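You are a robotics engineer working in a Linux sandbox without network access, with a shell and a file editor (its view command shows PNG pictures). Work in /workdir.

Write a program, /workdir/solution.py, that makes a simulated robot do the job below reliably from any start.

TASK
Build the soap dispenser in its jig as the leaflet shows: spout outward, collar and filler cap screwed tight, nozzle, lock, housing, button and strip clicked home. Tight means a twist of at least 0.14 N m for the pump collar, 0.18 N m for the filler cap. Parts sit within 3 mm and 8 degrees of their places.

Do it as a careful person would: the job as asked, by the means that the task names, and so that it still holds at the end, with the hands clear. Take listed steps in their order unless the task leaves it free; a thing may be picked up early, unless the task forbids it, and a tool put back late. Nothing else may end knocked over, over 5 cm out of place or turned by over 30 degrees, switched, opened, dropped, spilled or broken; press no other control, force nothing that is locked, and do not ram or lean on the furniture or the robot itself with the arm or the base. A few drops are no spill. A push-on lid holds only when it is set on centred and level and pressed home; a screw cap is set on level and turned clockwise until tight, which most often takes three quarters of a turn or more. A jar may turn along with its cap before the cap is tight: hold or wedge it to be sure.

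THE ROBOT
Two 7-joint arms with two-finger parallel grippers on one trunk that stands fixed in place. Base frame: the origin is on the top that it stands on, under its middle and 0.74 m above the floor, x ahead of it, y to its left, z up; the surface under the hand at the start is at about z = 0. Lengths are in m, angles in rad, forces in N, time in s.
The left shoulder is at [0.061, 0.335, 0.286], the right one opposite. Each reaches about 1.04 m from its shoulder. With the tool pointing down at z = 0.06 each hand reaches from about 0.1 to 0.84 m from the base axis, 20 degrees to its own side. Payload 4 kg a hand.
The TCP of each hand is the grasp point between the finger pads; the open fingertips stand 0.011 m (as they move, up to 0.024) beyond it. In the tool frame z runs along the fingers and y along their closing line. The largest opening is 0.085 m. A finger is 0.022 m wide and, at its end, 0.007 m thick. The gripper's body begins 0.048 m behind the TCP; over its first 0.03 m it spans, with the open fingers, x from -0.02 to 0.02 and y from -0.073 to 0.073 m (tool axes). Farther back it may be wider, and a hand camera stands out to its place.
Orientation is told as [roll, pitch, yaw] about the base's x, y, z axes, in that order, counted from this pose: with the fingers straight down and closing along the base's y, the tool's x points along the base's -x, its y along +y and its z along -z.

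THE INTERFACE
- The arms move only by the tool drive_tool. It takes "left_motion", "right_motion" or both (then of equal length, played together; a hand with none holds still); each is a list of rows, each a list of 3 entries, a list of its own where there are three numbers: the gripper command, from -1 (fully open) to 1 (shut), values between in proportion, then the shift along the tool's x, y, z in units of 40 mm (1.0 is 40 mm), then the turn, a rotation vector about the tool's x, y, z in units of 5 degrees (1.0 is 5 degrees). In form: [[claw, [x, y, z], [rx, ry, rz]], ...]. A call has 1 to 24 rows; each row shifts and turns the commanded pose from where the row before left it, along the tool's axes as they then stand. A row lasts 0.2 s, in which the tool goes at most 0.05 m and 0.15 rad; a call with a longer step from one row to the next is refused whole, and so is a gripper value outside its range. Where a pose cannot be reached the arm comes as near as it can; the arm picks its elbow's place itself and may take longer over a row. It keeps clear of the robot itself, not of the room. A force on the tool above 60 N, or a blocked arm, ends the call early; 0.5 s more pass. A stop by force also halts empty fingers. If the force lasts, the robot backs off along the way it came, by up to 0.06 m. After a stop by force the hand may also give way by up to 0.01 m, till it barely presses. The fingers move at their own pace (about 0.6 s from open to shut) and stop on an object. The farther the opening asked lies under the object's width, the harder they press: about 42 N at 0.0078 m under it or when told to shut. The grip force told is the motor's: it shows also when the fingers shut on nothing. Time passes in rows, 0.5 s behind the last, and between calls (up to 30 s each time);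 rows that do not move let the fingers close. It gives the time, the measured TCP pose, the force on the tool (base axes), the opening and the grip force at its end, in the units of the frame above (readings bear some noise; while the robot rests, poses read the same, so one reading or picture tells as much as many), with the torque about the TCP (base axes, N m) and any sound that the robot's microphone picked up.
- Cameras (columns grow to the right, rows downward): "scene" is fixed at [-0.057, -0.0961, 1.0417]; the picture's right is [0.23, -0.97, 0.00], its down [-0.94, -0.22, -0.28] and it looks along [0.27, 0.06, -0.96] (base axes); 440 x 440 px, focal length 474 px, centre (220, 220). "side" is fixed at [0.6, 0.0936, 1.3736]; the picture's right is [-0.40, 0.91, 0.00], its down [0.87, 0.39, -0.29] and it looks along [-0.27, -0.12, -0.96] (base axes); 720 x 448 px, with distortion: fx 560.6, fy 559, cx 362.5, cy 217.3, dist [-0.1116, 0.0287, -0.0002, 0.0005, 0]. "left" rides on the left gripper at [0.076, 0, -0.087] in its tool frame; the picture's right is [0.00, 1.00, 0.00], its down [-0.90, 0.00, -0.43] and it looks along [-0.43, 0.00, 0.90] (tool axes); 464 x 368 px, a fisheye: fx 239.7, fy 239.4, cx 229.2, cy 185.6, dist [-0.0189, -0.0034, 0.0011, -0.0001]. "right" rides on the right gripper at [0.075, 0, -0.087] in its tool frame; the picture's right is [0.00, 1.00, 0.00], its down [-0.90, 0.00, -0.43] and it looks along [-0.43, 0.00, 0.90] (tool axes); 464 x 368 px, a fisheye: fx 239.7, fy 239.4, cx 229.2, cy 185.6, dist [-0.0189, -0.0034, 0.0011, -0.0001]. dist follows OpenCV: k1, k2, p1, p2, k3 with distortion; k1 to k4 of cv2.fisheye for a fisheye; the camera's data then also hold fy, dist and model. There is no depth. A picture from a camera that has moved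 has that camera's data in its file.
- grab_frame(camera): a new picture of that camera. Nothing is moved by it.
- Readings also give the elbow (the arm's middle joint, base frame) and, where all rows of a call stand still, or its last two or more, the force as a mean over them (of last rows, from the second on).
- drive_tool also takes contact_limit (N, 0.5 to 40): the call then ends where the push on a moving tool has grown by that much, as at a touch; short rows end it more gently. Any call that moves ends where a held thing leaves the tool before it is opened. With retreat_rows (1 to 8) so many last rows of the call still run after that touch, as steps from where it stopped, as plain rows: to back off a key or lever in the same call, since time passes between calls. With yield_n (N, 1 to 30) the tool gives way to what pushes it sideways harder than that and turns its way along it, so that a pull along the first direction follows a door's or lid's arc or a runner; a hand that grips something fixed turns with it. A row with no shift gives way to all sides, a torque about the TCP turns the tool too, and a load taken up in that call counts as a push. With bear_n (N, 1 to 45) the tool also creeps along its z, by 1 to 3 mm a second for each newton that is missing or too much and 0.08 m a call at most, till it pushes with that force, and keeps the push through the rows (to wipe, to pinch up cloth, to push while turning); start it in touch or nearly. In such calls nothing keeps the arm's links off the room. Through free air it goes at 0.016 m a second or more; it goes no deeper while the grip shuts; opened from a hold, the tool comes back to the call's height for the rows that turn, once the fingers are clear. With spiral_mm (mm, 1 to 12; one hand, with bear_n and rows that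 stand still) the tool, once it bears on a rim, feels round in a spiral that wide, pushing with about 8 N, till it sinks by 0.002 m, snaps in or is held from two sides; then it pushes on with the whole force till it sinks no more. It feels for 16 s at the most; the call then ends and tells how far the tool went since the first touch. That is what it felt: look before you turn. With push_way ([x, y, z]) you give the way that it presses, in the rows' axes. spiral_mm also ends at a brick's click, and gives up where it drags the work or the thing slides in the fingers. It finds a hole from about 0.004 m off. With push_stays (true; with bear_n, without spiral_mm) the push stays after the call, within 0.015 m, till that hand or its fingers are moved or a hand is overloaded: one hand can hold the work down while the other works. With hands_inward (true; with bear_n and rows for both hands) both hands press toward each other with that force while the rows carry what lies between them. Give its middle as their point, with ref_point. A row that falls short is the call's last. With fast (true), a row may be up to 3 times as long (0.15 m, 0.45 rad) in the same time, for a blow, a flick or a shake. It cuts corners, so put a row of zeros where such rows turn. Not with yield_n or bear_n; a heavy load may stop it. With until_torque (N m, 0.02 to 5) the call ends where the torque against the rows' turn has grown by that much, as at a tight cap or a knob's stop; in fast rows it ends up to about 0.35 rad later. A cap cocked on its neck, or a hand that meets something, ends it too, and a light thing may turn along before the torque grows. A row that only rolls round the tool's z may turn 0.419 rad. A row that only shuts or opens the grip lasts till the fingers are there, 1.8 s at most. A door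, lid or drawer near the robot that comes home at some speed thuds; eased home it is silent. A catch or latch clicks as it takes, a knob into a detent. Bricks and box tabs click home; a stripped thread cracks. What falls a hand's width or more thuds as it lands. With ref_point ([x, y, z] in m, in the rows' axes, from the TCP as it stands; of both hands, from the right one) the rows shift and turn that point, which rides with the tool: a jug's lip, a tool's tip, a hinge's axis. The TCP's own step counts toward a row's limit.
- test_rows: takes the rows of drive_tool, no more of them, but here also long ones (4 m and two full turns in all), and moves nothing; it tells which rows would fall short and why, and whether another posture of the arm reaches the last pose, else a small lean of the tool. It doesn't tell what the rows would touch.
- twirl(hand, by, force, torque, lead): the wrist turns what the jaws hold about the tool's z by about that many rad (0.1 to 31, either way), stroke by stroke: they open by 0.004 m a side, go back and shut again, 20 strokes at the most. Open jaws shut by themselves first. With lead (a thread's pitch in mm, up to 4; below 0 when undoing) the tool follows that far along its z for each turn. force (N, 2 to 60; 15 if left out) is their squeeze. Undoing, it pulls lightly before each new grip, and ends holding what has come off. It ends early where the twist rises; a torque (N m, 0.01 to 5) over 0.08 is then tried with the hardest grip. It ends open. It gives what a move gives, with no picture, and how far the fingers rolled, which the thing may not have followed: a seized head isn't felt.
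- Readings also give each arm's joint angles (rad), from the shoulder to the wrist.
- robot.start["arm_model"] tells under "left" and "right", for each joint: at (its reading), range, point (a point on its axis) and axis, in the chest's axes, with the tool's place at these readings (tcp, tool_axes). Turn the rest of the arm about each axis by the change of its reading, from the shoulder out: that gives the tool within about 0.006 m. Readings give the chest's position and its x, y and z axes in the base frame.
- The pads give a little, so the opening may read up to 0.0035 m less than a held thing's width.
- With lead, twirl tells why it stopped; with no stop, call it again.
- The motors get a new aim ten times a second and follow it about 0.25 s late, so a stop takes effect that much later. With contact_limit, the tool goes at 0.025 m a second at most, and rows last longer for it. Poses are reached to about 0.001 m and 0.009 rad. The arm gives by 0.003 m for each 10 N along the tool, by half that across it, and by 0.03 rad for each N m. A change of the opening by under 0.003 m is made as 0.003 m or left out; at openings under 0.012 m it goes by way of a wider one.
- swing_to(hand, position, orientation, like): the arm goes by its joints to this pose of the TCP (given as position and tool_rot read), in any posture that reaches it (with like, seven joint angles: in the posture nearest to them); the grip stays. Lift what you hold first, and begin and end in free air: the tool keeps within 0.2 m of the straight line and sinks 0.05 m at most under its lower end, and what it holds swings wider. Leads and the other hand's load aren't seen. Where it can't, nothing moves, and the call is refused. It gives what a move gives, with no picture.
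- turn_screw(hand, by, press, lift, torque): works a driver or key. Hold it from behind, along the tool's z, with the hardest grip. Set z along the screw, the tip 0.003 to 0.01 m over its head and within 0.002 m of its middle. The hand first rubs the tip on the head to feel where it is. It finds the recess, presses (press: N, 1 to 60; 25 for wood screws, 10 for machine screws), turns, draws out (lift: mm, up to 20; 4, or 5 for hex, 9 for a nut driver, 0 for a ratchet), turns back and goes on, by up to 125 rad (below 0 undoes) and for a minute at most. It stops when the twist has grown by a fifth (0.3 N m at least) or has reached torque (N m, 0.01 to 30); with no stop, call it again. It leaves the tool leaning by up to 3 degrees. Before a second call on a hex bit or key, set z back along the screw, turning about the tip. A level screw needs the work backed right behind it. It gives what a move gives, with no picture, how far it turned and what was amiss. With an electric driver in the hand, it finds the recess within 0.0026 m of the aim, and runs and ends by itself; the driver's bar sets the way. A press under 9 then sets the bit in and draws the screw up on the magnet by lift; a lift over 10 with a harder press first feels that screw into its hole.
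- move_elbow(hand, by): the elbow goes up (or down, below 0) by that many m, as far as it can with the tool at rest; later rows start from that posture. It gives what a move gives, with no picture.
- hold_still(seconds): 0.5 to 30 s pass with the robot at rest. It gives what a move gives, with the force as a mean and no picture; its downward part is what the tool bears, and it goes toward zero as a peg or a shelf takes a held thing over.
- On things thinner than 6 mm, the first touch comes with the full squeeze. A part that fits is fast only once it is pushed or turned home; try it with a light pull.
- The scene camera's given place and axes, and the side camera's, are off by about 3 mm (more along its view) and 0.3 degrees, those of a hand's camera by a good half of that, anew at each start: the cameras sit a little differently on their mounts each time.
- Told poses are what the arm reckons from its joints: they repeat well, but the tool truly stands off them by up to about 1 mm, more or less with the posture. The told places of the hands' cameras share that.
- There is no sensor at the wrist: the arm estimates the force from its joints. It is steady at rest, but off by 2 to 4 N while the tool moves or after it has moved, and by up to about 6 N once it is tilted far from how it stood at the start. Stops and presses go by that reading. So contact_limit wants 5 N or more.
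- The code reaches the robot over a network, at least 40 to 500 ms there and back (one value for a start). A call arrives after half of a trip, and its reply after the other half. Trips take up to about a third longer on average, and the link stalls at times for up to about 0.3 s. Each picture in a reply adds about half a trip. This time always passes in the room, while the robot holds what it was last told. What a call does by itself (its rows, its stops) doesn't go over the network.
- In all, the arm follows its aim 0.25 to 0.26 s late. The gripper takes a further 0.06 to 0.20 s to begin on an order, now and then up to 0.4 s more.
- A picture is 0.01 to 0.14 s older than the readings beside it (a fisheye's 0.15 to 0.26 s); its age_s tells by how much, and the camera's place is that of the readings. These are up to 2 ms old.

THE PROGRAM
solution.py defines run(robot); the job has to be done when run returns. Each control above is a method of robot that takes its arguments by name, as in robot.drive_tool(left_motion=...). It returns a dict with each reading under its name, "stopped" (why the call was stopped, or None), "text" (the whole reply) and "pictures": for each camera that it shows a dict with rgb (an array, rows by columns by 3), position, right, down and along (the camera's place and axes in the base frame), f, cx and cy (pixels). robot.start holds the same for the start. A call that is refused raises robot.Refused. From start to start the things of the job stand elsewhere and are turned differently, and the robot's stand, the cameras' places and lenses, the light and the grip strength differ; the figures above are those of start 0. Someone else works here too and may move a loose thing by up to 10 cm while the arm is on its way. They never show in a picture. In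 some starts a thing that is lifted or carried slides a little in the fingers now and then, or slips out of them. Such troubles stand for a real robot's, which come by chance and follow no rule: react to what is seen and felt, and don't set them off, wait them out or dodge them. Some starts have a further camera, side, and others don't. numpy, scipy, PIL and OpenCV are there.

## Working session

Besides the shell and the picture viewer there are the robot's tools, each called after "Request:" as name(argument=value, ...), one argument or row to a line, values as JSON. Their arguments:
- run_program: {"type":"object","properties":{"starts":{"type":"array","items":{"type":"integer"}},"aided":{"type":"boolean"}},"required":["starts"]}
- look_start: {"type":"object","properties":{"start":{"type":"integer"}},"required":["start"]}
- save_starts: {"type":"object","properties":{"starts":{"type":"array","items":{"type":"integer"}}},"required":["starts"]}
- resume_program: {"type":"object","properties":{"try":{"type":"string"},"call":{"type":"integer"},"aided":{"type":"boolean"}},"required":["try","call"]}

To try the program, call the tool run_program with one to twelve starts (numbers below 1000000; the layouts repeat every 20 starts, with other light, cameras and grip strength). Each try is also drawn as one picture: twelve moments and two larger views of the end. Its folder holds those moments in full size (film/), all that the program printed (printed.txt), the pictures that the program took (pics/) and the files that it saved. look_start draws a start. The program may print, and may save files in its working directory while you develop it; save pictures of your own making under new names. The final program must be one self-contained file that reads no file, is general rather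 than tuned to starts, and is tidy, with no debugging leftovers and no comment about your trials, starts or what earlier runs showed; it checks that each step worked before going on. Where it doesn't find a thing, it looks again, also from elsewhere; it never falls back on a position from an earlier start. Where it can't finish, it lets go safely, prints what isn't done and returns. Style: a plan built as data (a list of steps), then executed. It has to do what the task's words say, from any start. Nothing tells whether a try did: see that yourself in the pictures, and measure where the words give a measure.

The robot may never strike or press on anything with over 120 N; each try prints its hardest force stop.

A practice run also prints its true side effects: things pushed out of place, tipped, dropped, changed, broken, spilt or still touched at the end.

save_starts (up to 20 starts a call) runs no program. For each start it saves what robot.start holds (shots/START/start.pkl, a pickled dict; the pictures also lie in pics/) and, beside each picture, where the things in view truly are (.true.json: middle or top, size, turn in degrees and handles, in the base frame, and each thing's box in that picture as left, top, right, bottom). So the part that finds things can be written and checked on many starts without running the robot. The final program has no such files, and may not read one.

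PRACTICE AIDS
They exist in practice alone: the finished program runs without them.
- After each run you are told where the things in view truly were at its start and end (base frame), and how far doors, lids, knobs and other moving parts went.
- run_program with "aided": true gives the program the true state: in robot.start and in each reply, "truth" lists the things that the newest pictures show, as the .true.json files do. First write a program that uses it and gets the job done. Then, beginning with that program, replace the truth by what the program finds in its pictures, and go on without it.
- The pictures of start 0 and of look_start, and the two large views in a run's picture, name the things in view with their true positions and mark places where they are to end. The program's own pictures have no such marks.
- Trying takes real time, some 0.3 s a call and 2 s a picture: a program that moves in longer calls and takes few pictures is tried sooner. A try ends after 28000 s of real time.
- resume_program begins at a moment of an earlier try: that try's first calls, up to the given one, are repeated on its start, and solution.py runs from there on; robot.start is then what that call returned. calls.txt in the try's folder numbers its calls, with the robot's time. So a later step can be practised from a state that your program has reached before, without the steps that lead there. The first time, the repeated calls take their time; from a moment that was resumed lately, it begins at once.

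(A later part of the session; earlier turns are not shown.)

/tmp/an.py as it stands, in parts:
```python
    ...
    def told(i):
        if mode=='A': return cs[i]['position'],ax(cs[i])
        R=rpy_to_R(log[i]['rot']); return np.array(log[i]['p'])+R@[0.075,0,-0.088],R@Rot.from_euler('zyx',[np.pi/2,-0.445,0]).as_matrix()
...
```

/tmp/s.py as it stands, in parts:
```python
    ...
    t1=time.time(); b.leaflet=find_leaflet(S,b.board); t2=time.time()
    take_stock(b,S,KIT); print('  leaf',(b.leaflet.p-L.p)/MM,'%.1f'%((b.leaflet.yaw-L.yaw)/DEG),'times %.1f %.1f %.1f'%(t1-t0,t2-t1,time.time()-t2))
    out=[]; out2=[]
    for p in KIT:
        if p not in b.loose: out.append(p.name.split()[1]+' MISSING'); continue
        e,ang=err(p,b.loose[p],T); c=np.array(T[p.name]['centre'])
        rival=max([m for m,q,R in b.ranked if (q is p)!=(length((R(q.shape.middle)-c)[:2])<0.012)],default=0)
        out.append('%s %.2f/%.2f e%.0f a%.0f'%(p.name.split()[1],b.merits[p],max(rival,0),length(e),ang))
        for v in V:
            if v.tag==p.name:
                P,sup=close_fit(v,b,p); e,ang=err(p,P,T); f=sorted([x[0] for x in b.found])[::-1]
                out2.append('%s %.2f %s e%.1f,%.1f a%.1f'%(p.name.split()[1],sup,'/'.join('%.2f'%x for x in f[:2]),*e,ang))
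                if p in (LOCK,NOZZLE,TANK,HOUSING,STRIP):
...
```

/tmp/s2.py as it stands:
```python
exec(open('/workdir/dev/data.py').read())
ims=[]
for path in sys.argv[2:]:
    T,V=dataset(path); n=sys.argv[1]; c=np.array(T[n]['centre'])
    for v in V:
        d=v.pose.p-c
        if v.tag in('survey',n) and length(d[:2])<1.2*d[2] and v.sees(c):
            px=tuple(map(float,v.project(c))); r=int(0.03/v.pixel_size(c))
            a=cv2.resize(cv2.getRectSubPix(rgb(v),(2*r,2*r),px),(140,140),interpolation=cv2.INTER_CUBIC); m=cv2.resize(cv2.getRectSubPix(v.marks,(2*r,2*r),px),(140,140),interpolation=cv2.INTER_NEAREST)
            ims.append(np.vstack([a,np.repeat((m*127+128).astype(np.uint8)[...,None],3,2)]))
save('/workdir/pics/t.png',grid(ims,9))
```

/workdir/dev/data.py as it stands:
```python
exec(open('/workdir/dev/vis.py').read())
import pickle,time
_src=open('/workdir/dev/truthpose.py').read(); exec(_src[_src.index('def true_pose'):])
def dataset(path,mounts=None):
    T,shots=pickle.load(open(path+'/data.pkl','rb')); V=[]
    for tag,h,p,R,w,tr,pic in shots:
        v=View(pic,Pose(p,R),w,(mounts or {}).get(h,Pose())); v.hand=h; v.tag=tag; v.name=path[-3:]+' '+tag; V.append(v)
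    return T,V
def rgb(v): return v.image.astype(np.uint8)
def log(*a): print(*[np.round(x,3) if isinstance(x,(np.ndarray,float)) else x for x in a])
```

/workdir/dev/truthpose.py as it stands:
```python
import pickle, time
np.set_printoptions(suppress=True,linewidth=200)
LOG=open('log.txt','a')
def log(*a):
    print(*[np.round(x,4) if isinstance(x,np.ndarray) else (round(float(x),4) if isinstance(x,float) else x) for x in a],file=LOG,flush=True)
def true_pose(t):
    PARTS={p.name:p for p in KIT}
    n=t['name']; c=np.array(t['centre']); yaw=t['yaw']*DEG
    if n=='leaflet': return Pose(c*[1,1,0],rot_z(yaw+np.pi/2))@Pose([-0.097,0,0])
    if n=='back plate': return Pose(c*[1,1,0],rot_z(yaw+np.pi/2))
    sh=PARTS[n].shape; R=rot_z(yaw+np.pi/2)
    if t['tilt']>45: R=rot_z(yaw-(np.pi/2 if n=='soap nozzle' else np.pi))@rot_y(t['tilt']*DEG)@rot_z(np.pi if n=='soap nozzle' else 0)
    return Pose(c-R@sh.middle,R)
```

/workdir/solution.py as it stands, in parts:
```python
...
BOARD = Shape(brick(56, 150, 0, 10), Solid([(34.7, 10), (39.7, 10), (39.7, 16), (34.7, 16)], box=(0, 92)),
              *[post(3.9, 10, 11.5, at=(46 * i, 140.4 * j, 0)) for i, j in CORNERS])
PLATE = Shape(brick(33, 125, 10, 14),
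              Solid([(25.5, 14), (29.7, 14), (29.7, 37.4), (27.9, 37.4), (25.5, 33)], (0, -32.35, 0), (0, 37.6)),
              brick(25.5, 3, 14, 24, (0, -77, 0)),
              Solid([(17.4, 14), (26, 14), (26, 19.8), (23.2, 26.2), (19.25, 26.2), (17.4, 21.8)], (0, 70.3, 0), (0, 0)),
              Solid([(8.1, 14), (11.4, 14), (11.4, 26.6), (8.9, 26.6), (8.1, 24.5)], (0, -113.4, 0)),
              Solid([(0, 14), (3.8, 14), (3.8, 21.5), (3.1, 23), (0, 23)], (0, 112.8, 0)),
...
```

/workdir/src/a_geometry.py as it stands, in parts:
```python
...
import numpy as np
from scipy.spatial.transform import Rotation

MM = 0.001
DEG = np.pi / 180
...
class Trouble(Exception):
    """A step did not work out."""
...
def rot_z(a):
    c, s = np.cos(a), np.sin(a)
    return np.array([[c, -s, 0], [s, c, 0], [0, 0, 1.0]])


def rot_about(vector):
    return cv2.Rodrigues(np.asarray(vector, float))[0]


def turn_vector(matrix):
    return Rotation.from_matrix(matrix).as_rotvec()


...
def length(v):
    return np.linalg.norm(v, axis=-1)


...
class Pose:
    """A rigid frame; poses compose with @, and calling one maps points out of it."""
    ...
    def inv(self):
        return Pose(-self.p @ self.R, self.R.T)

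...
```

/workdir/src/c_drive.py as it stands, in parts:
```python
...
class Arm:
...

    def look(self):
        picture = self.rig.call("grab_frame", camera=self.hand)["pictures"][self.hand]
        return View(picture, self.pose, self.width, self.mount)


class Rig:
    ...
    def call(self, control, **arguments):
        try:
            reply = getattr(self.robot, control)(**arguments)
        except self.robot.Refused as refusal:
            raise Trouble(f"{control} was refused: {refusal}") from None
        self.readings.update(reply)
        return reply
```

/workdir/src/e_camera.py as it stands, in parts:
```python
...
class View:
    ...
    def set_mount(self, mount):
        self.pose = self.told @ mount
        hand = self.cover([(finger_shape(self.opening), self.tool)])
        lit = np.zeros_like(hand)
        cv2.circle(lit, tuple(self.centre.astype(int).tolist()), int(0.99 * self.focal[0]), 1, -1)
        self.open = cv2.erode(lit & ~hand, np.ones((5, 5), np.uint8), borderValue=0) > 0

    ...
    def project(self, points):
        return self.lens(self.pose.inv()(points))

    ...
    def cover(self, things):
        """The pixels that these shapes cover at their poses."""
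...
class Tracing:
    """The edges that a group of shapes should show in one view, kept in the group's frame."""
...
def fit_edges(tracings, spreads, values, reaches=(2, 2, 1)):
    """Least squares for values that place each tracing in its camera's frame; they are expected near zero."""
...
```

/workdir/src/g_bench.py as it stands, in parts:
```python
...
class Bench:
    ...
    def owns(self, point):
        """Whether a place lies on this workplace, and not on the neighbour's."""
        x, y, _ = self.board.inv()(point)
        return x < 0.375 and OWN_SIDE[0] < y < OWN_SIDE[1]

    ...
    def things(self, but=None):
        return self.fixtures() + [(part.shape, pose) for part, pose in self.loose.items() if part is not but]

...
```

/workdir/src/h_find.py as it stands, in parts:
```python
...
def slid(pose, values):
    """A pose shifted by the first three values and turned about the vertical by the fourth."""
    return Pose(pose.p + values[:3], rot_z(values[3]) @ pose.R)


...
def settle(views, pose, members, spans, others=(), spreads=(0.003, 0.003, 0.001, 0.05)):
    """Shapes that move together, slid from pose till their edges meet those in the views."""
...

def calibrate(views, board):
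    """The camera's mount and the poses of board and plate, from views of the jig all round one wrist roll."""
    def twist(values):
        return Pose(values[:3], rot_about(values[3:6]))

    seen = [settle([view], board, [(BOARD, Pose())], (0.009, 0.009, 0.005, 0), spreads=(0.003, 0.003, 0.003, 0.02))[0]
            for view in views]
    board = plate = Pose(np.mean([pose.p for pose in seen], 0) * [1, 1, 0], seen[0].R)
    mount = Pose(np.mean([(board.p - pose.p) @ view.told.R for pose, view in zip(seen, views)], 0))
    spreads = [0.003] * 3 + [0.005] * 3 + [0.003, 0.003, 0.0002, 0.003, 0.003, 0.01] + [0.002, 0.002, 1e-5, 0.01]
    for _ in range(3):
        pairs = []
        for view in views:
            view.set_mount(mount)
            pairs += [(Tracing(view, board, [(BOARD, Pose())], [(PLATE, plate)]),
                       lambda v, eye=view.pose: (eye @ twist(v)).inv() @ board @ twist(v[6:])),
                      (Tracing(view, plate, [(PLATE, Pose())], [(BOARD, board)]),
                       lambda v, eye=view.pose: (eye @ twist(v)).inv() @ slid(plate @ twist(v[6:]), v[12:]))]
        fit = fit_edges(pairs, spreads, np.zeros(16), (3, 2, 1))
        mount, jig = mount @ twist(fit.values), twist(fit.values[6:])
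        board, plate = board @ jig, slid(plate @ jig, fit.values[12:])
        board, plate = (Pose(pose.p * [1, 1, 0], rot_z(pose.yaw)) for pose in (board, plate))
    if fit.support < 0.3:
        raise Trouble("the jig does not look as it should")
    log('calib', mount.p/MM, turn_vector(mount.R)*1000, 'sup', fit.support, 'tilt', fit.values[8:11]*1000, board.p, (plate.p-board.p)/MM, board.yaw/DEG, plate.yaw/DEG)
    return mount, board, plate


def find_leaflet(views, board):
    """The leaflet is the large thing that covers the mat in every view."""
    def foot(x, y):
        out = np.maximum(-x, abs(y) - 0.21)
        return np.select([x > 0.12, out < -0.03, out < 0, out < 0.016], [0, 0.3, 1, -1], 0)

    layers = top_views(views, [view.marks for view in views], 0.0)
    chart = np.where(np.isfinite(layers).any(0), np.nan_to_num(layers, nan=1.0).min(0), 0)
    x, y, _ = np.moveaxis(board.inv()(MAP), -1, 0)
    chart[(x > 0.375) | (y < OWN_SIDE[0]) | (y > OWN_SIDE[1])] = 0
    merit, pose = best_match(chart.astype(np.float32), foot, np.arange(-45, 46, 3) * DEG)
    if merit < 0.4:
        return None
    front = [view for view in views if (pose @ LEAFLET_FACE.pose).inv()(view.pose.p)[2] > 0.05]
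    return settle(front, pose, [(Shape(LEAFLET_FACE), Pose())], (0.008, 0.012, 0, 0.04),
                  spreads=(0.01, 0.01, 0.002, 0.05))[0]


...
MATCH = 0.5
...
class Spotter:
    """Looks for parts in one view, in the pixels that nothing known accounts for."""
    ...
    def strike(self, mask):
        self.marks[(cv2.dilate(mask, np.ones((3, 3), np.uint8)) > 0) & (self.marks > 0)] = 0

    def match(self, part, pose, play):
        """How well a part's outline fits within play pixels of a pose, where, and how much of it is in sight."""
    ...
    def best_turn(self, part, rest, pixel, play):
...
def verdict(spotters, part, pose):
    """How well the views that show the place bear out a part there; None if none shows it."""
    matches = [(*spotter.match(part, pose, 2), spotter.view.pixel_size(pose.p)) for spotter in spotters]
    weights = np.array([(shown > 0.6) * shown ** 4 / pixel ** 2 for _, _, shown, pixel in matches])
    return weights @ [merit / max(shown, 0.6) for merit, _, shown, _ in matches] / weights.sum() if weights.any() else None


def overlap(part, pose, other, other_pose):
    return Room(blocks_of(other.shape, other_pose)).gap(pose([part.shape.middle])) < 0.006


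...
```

View /workdir/pics/t.png

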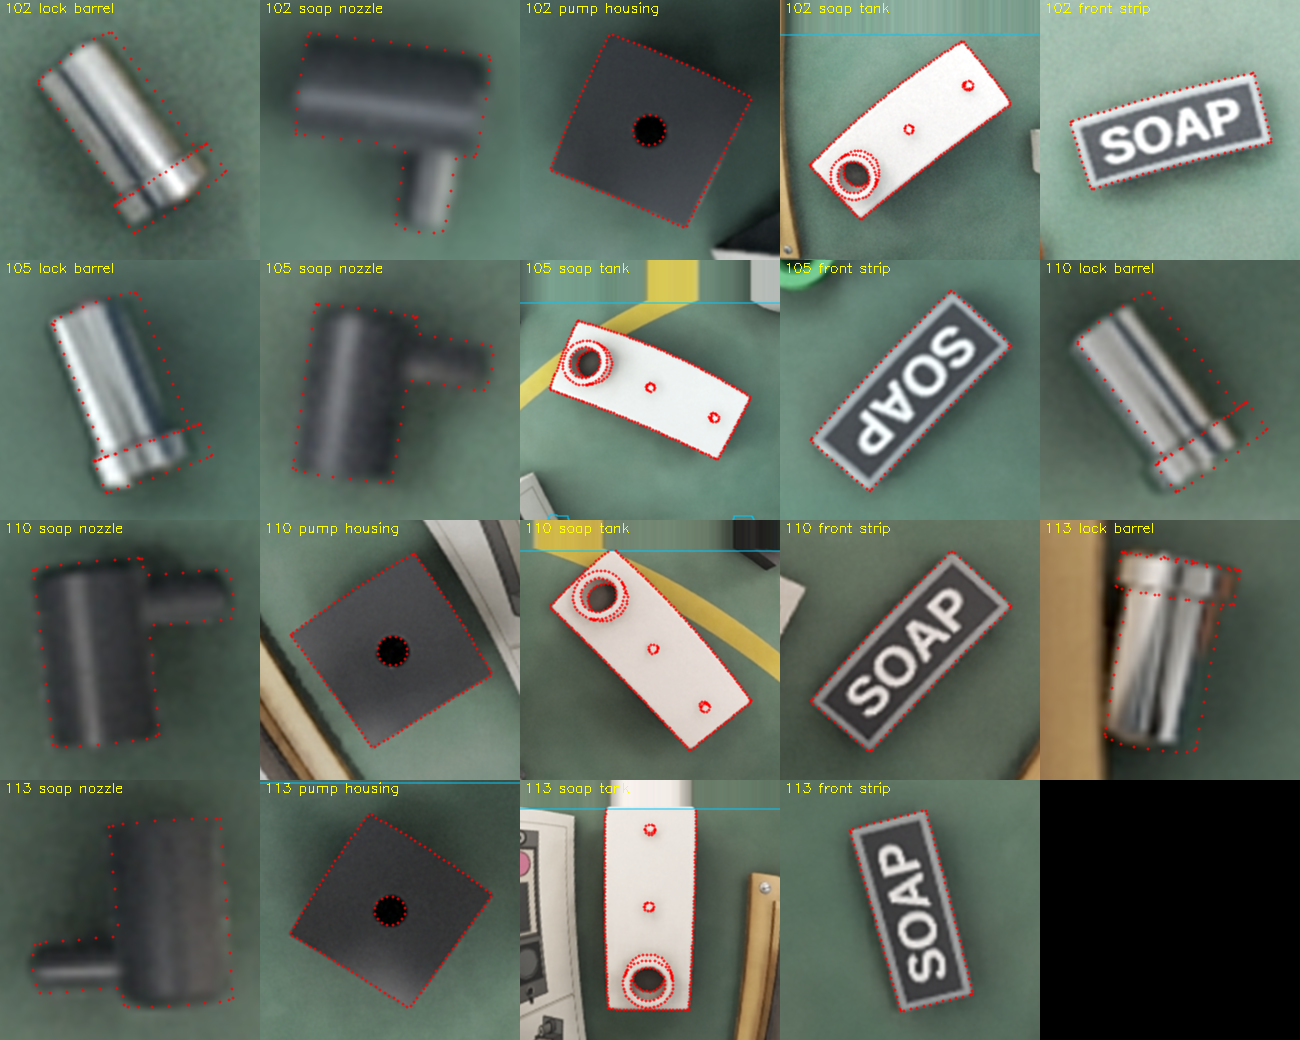

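```bash
cd /workdir && python3 - <<'E'
s=open('src/h_find.py').read()
a=s.index('def calibrate('); b=s.index('def find_leaflet(')
s=s[:a]+'''def calibrate(views, board):
    """The camera's mount and the poses of board and plate, from views of the jig all round one wrist roll."""
    level = Pose(R=views[0].told.R.T @ views[0].tool.R)

    def remount(values):
        """A roll cannot tell a camera turned about the vertical from a turned jig, so that turn is left out."""
        return level @ Pose(values[:3], rot_about([*values[3:5], 0])) @ level.inv()

    def tilt(values):
        return Pose(R=rot_about([*values[5:7], 0]))

    seen = [settle([view], board, [(BOARD, Pose())], (0.009, 0.009, 0.005, 0), spreads=(0.003, 0.003, 0.003, 0.02))[0]
            for view in views]
    board = plate = Pose(np.mean([pose.p for pose in seen], 0) * [1, 1, 0], seen[0].R)
    mount = Pose(np.mean([(board.p - pose.p) @ view.told.R for pose, view in zip(seen, views)], 0))
    spreads = [0.003] * 3 + [0.005] * 2 + [0.003] * 2 + [0.003, 0.003, 1e-6, 0.01] * 2
    for _ in range(3):
        pairs = []
        for view in views:
            view.set_mount(mount)
            pairs += [(Tracing(view, board, [(BOARD, Pose())], [(PLATE, plate)]),
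                       lambda v, eye=view.pose: (eye @ remount(v)).inv() @ slid(board, v[7:]) @ tilt(v)),
                      (Tracing(view, plate, [(PLATE, Pose())], [(BOARD, board)]),
                       lambda v, eye=view.pose: (eye @ remount(v)).inv() @ slid(plate, v[11:]) @ tilt(v))]
        fit = fit_edges(pairs, spreads, np.zeros(15), (3, 2, 1))
        mount, board, plate = mount @ remount(fit.values), slid(board, fit.values[7:]), slid(plate, fit.values[11:])
    if fit.support < 0.3:
        raise Trouble("the jig does not look as it should")
    log('calib', mount.p/MM, turn_vector(mount.R)*1000, 'sup', fit.support, 'tilt', fit.values[5:7]*1000, board.p/MM, (plate.p-board.p)/MM, board.yaw/DEG, plate.yaw/DEG)
    return mount, board, plate


'''+s[b:]
a=s.index('def overlap(')
s=s[:a]+'''def share_out(guesses):
    """At most one place for each part and one part for each place, with the highest merit in all."""
    places, best = [], {}
    for merit, part, pose in sorted(guesses, key=lambda guess: -guess[0]):
        middle = pose(part.shape.middle) * [1, 1, 0]
        near = [k for k, (spot, radius) in enumerate(places) if length(spot - middle) < radius]
        if not near:
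            places.append((middle, 0.006 + np.sort(part.shape.high - part.shape.low)[1] / 2))
        best.setdefault((KIT.index(part), near[0] if near else len(places) - 1), (merit, pose))
    merits = np.zeros((len(KIT), len(places)))
    for pair, (merit, _) in best.items():
        merits[pair] = merit
    return [(KIT[pair[0]], best[pair][1]) for pair in zip(*linear_sum_assignment(-merits)) if pair in best]


def take_stock(bench, views):
    """Forgets the parts that the views show to be gone, and looks for those whose places are not known."""
    spotters = [Spotter(view, bench) for view in views]
    for part, pose in list(bench.loose.items()):
        if verdict(spotters, part, pose) < 0.6 * MATCH:
            del bench.loose[part]
    known = list(bench.loose.items())
    for slant in (0.6, 1.2):
        missing = [part for part in KIT if part not in bench.loose and part not in bench.seated]
        if not missing:
            return
        for spotter in spotters:
            spotter.strike(spotter.view.cover([(part.shape, pose) for part, pose in known]))
        guesses = [(verdict(spotters, part, pose), part, pose) for spotter in spotters
                   for part, pose in spotter.guesses(missing, slant) if bench.owns(pose.p)]
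        known = share_out([guess for guess in guesses if guess[0] > MATCH])
        bench.loose.update(known)
        bench.ranked = getattr(bench, 'ranked', []) + guesses


def close_fit(view, bench, part):
    """A loose part's exact pose from a close view, and its merit; its other rests and ends are tried too."""
    others, spotter = bench.things(but=part), Spotter(view, bench)
    pixel = view.project(bench.loose[part](part.shape.middle))
    found = []
    for rest in part.rests:
        lying = rest.R[2, 2] < 0.9
        rough = spotter.best_turn(part, rest, pixel, 6)
        for turn in (0.0, np.pi) if lying or part.ways == 1 else (0.0,):
            middle = Pose(rough(part.shape.middle))
            shown = Pose(R=rot_z(turn)) @ middle.inv() @ rough
            turning = float(lying or part.ways > 0)
            there, fit = settle([view], middle, [(part.shape, shown)], (0.002, 0.002, 0, 0.08 * turning), others,
                                (0.003, 0.003, 1e-6, 0.1 * turning + 1e-6))
            merit, pose, share = spotter.match(part, there @ shown, 1)
            if part.mirrors and lying:
                merit, pose, share = max((spotter.match(part, slid(there, [0, 0, 0, nudge * DEG]) @ shown, 4)
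                                          for nudge in range(-6, 7, 2)), key=lambda match: match[0])
                found.append((1.6 * merit / max(share, 0.6), pose))
            else:
                found.append((fit.support + merit / max(share, 0.6), there @ shown))
    bench.found = found
    return max(found, key=lambda trial: trial[0])
'''
s=s.replace("; None if none shows it","; NaN if none shows it").replace("if weights.any() else None","if weights.any() else np.nan")
open('src/h_find.py','w').write(s)
s=open('src/a_geometry.py').read()
s=s.replace("from scipy.spatial","from scipy.optimize import linear_sum_assignment\nfrom scipy.spatial")
open('src/a_geometry.py','w').write(s)
s=open('src/c_drive.py').read()
s=s.replace('''    def look(self):
''','''    def rest(self):
        self.rig.call("hold_still", seconds=0.5)

    def look(self):
        self.rest()
''')
open('src/c_drive.py','w').write(s)
s=open('/tmp/s.py').read()
s=s.replace("take_stock(b,S,KIT)","take_stock(b,S)").replace("b.merits[p]","max(m for m,q,R in b.ranked if R is b.loose[p])").replace("P,sup=close_fit","sup,P=close_fit").replace("'%s %.2f %s e%.1f,%.1f a%.1f'%(p.name.split()[1],sup,","'%s %s e%.1f,%.1f a%.1f'%(p.name.split()[1],")
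s=s.replace("out.append(p.name.split()[1]+' MISSING')","out.append(p.name.split()[1]+' MISSING %s'%np.array([m for m,q,R in b.ranked if q is p]))")
open('/tmp/s.py','w').write(s)
E
python3 /tmp/s.py runs/018_start1*;  python3 /tmp/s2.py "filler sieve" runs/018_start110
```

```text
== 102 [ 0.37 -0.02  0.  ]
calib [1.   0.95 3.09] [ 2.24 -4.54 -2.17] sup 0.597 tilt [ 0.25 -2.21] [365.66 -19.43  -0.  ] [-0.04 -0.15  0.  ] 0.152 0.194
calib [ 0.89  0.38 -2.47] [3.14 2.11 1.01] sup 0.672 tilt [-3.    0.72] [367.22 -19.01  -0.  ] [-0.04 -0.56  0.  ] -0.094 -0.137
  leaf [ 2.38 -5.17 -1.71] 0.3 times 1.4 0.3 2.5
  seal 0.76/0.00 e2 a0; barrel 0.73/0.75 e3 a0; nozzle 0.63/0.49 e2 a7; body 0.80/0.70 e3 a-1; valve 0.76/0.00 e1 a0; spring 0.76/0.75 e2 a0; piston 0.75/0.00 e4 a0; collar 0.76/0.65 e3 a0; housing 0.75/0.39 e2 a0; button 0.83/0.70 e1 a0; tank 0.83/0.14 e4 a1; strip 0.85/0.57 e3 a0; sieve 0.64/0.00 e3 a0; cap 0.70/0.54 e4 a0
  >seal 1.36 e1.9,0.3 a0.0; barrel 1.34/1.20 e0.9,1.8 a0.4; nozzle 1.30/0.98 e-0.4,0.7 a0.2; body 1.31 e0.6,1.2 a-0.4; valve 1.16 e0.0,-0.5 a0.0; spring 1.20 e-0.7,-0.5 a0.0; piston 1.39 e1.7,1.4 a0.0; housing 1.29 e-0.1,0.3 a0.5; button 1.18 e-0.8,0.7 a0.0; tank 1.34/1.14 e0.9,0.8 a0.6; strip 1.77 e2.2,1.5 a0.1; sieve 1.26 e0.3,0.7 a0.0; cap 1.47 e1.5,0.5 a0.0
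== 105 [0.27 0.03 0.  ]
calib [0.1  0.17 1.8 ] [ 0.04 -0.12 -0.06] sup 0.598 tilt [-0.79 -1.62] [266.63  29.38  -0.  ] [-0.08 -0.1   0.  ] 0.002 -0.012
calib [ 0.79 -0.41  1.19] [-2.72  1.41  0.67] sup 0.685 tilt [-2.3  -1.49] [266.46  30.87  -0.  ] [-0.03 -0.34  0.  ] -0.006 -0.005
  leaf [3.36 9.43 6.39] 0.5 times 1.2 0.3 1.6
  seal 0.71/0.00 e1 a0; barrel 0.72/0.71 e2 a1; nozzle 0.61/0.51 e2 a7; body 0.77/nan e1 a0; valve 0.72/0.00 e1 a0; spring 0.78/0.71 e1 a0; piston 0.67/0.00 e1 a0; collar 0.81/0.61 e1 a0; housing 0.74/nan e3 a-4; button 0.79/nan e1 a0; tank 0.82/nan e4 a-1; strip 0.84/nan e1 a-2; sieve 0.72/0.00 e3 a0; cap 0.67/0.38 e0 a0
  >seal 1.17 e0.8,-1.5 a0.0; barrel 1.38/1.21 e1.0,1.3 a0.8; nozzle 1.33/1.01 e0.6,-0.1 a0.4; body 1.08 e0.9,0.5 a-0.2; valve 1.22 e-0.1,-1.9 a0.0; spring 1.27 e0.5,0.6 a0.0; piston 0.98 e1.5,-2.0 a0.0; button 1.08 e-0.1,-0.6 a0.0; tank 1.35/1.14 e-0.1,0.8 a-0.1; strip 1.60 e-0.7,-0.4 a0.4; cap 1.43 e-0.1,0.2 a0.0
== 110 [0.42 0.03 0.  ]
calib [-2.39  0.71 -3.03] [2.22 5.46 2.58] sup 0.693 tilt [-1.99  0.55] [415.27  28.95  -0.  ] [ 0.06 -0.22  0.  ] -0.022 -0.033
calib [ 0.36 -0.34 -1.38] [-1.71  1.72  0.82] sup 0.71 tilt [1.27 3.25] [415.44  30.93  -0.  ] [-0.01 -0.18  0.  ] 0.054 0.041
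  leaf [1.26 5.71 0.5 ] 0.2 times 2.4 0.5 3.9
  seal 0.77/0.00 e2 a0; barrel 0.65/nan e1 a0; nozzle 0.61/nan e3 a4; body 0.84/0.69 e2 a1; valve 0.73/0.00 e0 a0; spring 0.80/nan e2 a0; piston 0.80/0.00 e2 a0; collar 0.84/nan e1 a0; housing 0.73/0.44 e3 a1; button 0.88/nan e1 a0; tank 0.78/0.13 e2 a3; strip 0.83/nan e3 a-2; sieve 0.54/0.00 e2 a0; cap 0.73/0.43 e1 a0
  >seal 1.30 e0.2,1.5 a0.0; barrel 1.34/1.25 e-1.4,-0.4 a0.6; nozzle 1.38/1.08 e-0.3,-0.2 a0.3; body 1.46 e-1.0,-0.6 a-0.5; valve 1.52 e-1.0,0.5 a0.0; spring 1.40 e-0.4,-1.3 a0.0; piston 1.17 e-0.2,-1.0 a0.0; collar 1.49 e-0.9,-0.6 a0.0; housing 1.57 e-1.3,-1.3 a-0.1; button 1.28 e-2.5,-1.0 a0.0; tank 1.33/1.10 e-0.5,1.0 a0.2; strip 1.65 e1.7,0.9 a0.3; sieve 1.29 e-0.8,0.7 a0.0; cap 1.45 e0.3,1.1 a0.0
== 113 [0.42 0.08 0.  ]
calib [0.01 1.25 1.25] [0.36 4.82 2.3 ] sup 0.673 tilt [3.59 2.28] [416.49  80.42  -0.  ] [-0.17 -0.12  0.  ] -0.194 -0.186
calib [ 1.37  0.57 -3.86] [-3.13  2.25  1.07] sup 0.691 tilt [0.37 3.86] [415.58  79.03  -0.  ] [-0.1  -0.29  0.  ] -0.208 -0.224
  leaf [ 2.37  6.93 -2.56] 0.1 times 2.2 0.4 4.4
  seal 0.76/0.00 e2 a0; barrel 0.76/0.73 e1 a0; nozzle 0.66/0.49 e1 a6; body 0.82/nan e2 a1; valve 0.76/0.00 e2 a0; spring 0.77/0.73 e0 a0; piston 0.78/0.00 e2 a0; collar 0.81/nan e0 a0; housing 0.78/0.44 e2 a-1; button 0.86/nan e1 a0; tank 0.78/0.24 e3 a0; strip 0.84/nan e0 a0; sieve 0.64/0.00 e0 a0; cap 0.76/0.28 e2 a0
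  >seal 1.23 e0.1,-1.3 a0.0; barrel 0.99/0.96 e-0.3,-1.2 a4.7; nozzle 1.20/0.92 e0.2,0.3 a0.4; body 1.38 e0.1,1.2 a0.2; valve 1.38 e1.1,0.7 a0.0; spring 1.54 e0.4,-1.4 a0.0; piston 1.34 e-0.1,1.0 a0.0; collar 1.44 e0.4,2.0 a0.0; housing 1.27 e-0.9,1.8 a0.1; tank 1.29/1.04 e-0.1,-2.0 a-0.7; strip 1.66 e-0.0,-0.9 a-0.6; sieve 1.22 e-0.8,0.8 a0.0; cap 1.43 e-0.9,-2.6 a0.0
```

View /workdir/pics/t.png

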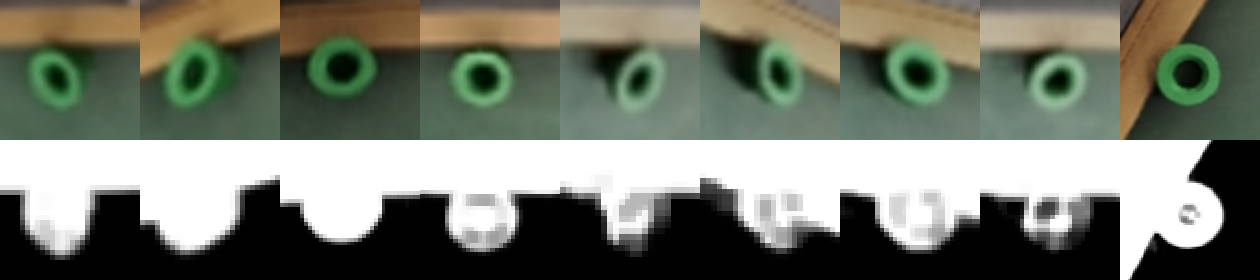

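```bash
cd /workdir
cp /tmp/s.py dev/testfind.py; cat runs/011*/log.txt runs/014*/log.txt runs/015*/log.txt runs/016*/log.txt | grep -E "^==|:[-0-9.]+\(|twirl|snap" | cut -c1-420
```

```text
   > drive_tool 93.6 heard: snap
== soap nozzle left 0.0186 -169.0 90.0
   > drive_tool 170.0 heard: snap
    10:9.7(-0,0,0) 8:8.6(-0,1,1) 6:7.0(-1,1,4) 4:5.8(-1,1,5) 2:5.1(-2,2,7) 0:4.0(-2,2,11) -2:0.7(-2,1,7)
== pump body left 0.0198 160.0 90.0
    14:14.4(-0,-0,0) 12:11.5(-0,-0,-0) 10:9.3(-0,-0,-0) 8:8.5(-0,-0,0) 6:5.8(-0,0,0) 4:3.3(-1,-0,-0) 2:2.6(-2,1,3) 0:2.4(-3,1,8) -2:2.4(-3,2,12)
== check valve right 0.0199 -135.0 -120.0
    1:1.3(0,0,-0) -1:-0.8(-0,1,-0) -3:-3.0(0,1,-1) -5:-5.1(0,0,-0) -7:-7.1(0,0,-1) -9:-9.5(0,0,-1) -11:-11.8(-0,0,-1) -13:-13.5(-0,0,-0)
== pump spring left 0.02 180.0 150.0
    1:1.2(0,0,0) -1:-1.0(0,0,0) -3:-3.4(1,0,-0) -5:-5.7(1,1,-0) -7:-7.1(2,1,-0) -9:-9.4(2,0,-0) -11:-11.7(2,1,-0) -13:-13.9(2,1,-0)
== blue piston left 0.02 165.0 150.0
    1:0.8(1,-0,1) -1:-1.5(1,-0,1) -3:-2.6(0,0,1) -5:-4.8(0,0,1) -7:-6.9(1,0,1) -9:-9.1(0,0,1) -11:-10.7(0,0,2) -13:-11.0(-0,1,5) -15:-11.1(0,1,10)
== pump collar right 0.0199 -105.0 -120.0
    29:28.9(-0,0,-0) 27:26.7(1,0,-0) 25:24.7(0,0,-0) 23:22.4(0,1,-0) 21:20.4(0,2,-1) 19:18.2(-0,2,-1) 17:16.2(-0,1,-0) 15:14.3(-0,1,0) 13:12.0(-1,1,0) 11:9.8(-1,1,1) 9:7.5(-1,1,0) 7:6.6(-0,1,-0) 5:4.2(-1,0,-0) 3:2.2(-1,0,-0) 1:-0.0(-1,1,-0) -1:-2.2(0,2,-0) -3:-4.4(-0,1,-0) -5:-5.1(-0,0,2) -7:-5.2(-1,-0,6) -9:-5.3(-0,0,9)
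   > twirl 391.5 fingers rolled: 12.008 | strokes: 5
   twirl -7.4 [-0.1 70.8 72.9] [ 0.  -0.5 92.4] F [-0.3 -0.7  0. ] Tq [ 0.14  0.   -0.17] w 0.0487
   > twirl 432.8 fingers rolled: 6.493 | strokes: 4 | stopped: the twist at the wrist rose to the torque asked for
   twirl -8.0 [-0.3 70.8 72.3] [ -0.7  -0.2 113.8] F [ 1.2 -0.9  0.3] Tq [ 0.06  0.26 -0.07] w 0.0508
== pump housing left 0.0199 -171.0 90.0
   > drive_tool 487.0 heard: snap
    26:26.2(-0,-1,0) 24:23.6(-0,-1,0) 22:22.3(0,0,1) 20:19.5(0,-0,1) 18:17.2(-0,-0,1) 16:15.9(-0,-1,1) 14:13.1(-0,-1,0) 12:10.8(0,-2,0) 10:9.6(-0,-2,0) 8:6.8(0,-2,0) 6:4.5(-0,-2,-0) 4:3.6(0,-2,-0) 2:1.7(0,-2,1) 0:1.6(-1,-1,7) -2:1.5(-2,-0,12) -4:1.4(-1,0,16) -6:1.4(-3,1,19) -8:0.2(-4,2,23)
== push button right 0.0199 -105.0 -90.0
   > drive_tool 523.6 heard: snap
    13:12.7(-0,-0,0) 11:11.4(-0,-0,1) 9:8.4(0,-1,1) 7:7.3(0,-0,1) 5:4.5(0,-1,0) 3:3.4(0,-0,0) 1:1.4(1,0,1) -1:1.0(-0,0,4) -3:-0.3(-1,0,6)
== soap tank right 0.0187 -101.0 -90.0
    15:14.5(0,1,0) 13:13.1(1,1,0) 11:10.1(0,1,-0) 9:8.9(0,1,-1) 7:5.9(0,1,-1) 5:4.8(-0,1,0) 3:2.0(-1,1,-1) 1:0.6(-0,0,-1) -1:-0.2(-1,0,4) -3:-0.2(-1,1,6) -5:-0.2(-3,-0,12)
== front strip right 0.019 146.0 -90.0
   > drive_tool 700.3 heard: snap
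    8:8.8(0,-0,-1) 6:5.8(0,-1,0) 4:4.3(0,0,2) 2:4.3(0,1,5) 0:1.1(1,-0,4) -2:1.0(0,-2,8) -4:1.0(-1,-2,12) -6:0.8(0,-3,15) -8:0.7(-0,-2,19) -10:-0.4(-1,-4,22)
== filler sieve left 0.02 150.0 90.0
    15:14.4(0,-0,1) 13:13.2(-0,-0,1) 11:11.2(-0,-0,0) 9:8.4(-1,-0,-0) 7:6.4(-0,-0,-0) 5:4.3(-1,-0,0) 3:2.3(-1,-0,0) 1:0.4(-1,0,0) -1:0.3(-1,1,4) -3:0.2(-1,2,8)
== filler cap left 0.0199 105.0 90.0
    17:16.9(-0,1,0) 15:14.7(0,1,-0) 13:12.4(-0,1,-0) 11:10.2(-0,1,-0) 9:8.6(0,1,-1) 7:6.3(0,0,-1) 5:6.2(-0,1,4) 3:6.1(0,2,8)
   > twirl 814.4 fingers rolled: 12.008 | strokes: 5
   twirl 4.2 [  1.9 -73.6 105.2] [  0.1  -0.1 -57.3] F [-0.3 -0.3  0.1] Tq [-0.1  -0.28 -0.15] w 0.0536
   > twirl 851.2 fingers rolled: 3.718 | strokes: 4 | stopped: the twist at the wrist rose to the torque asked for
   twirl 3.5 [  0.4 -73.2 104.5] [-0.4 -0.3 74. ] F [-0.2 -1.3  1.5] Tq [ 0.24 -0.06 -0.18] w 0.0531
```

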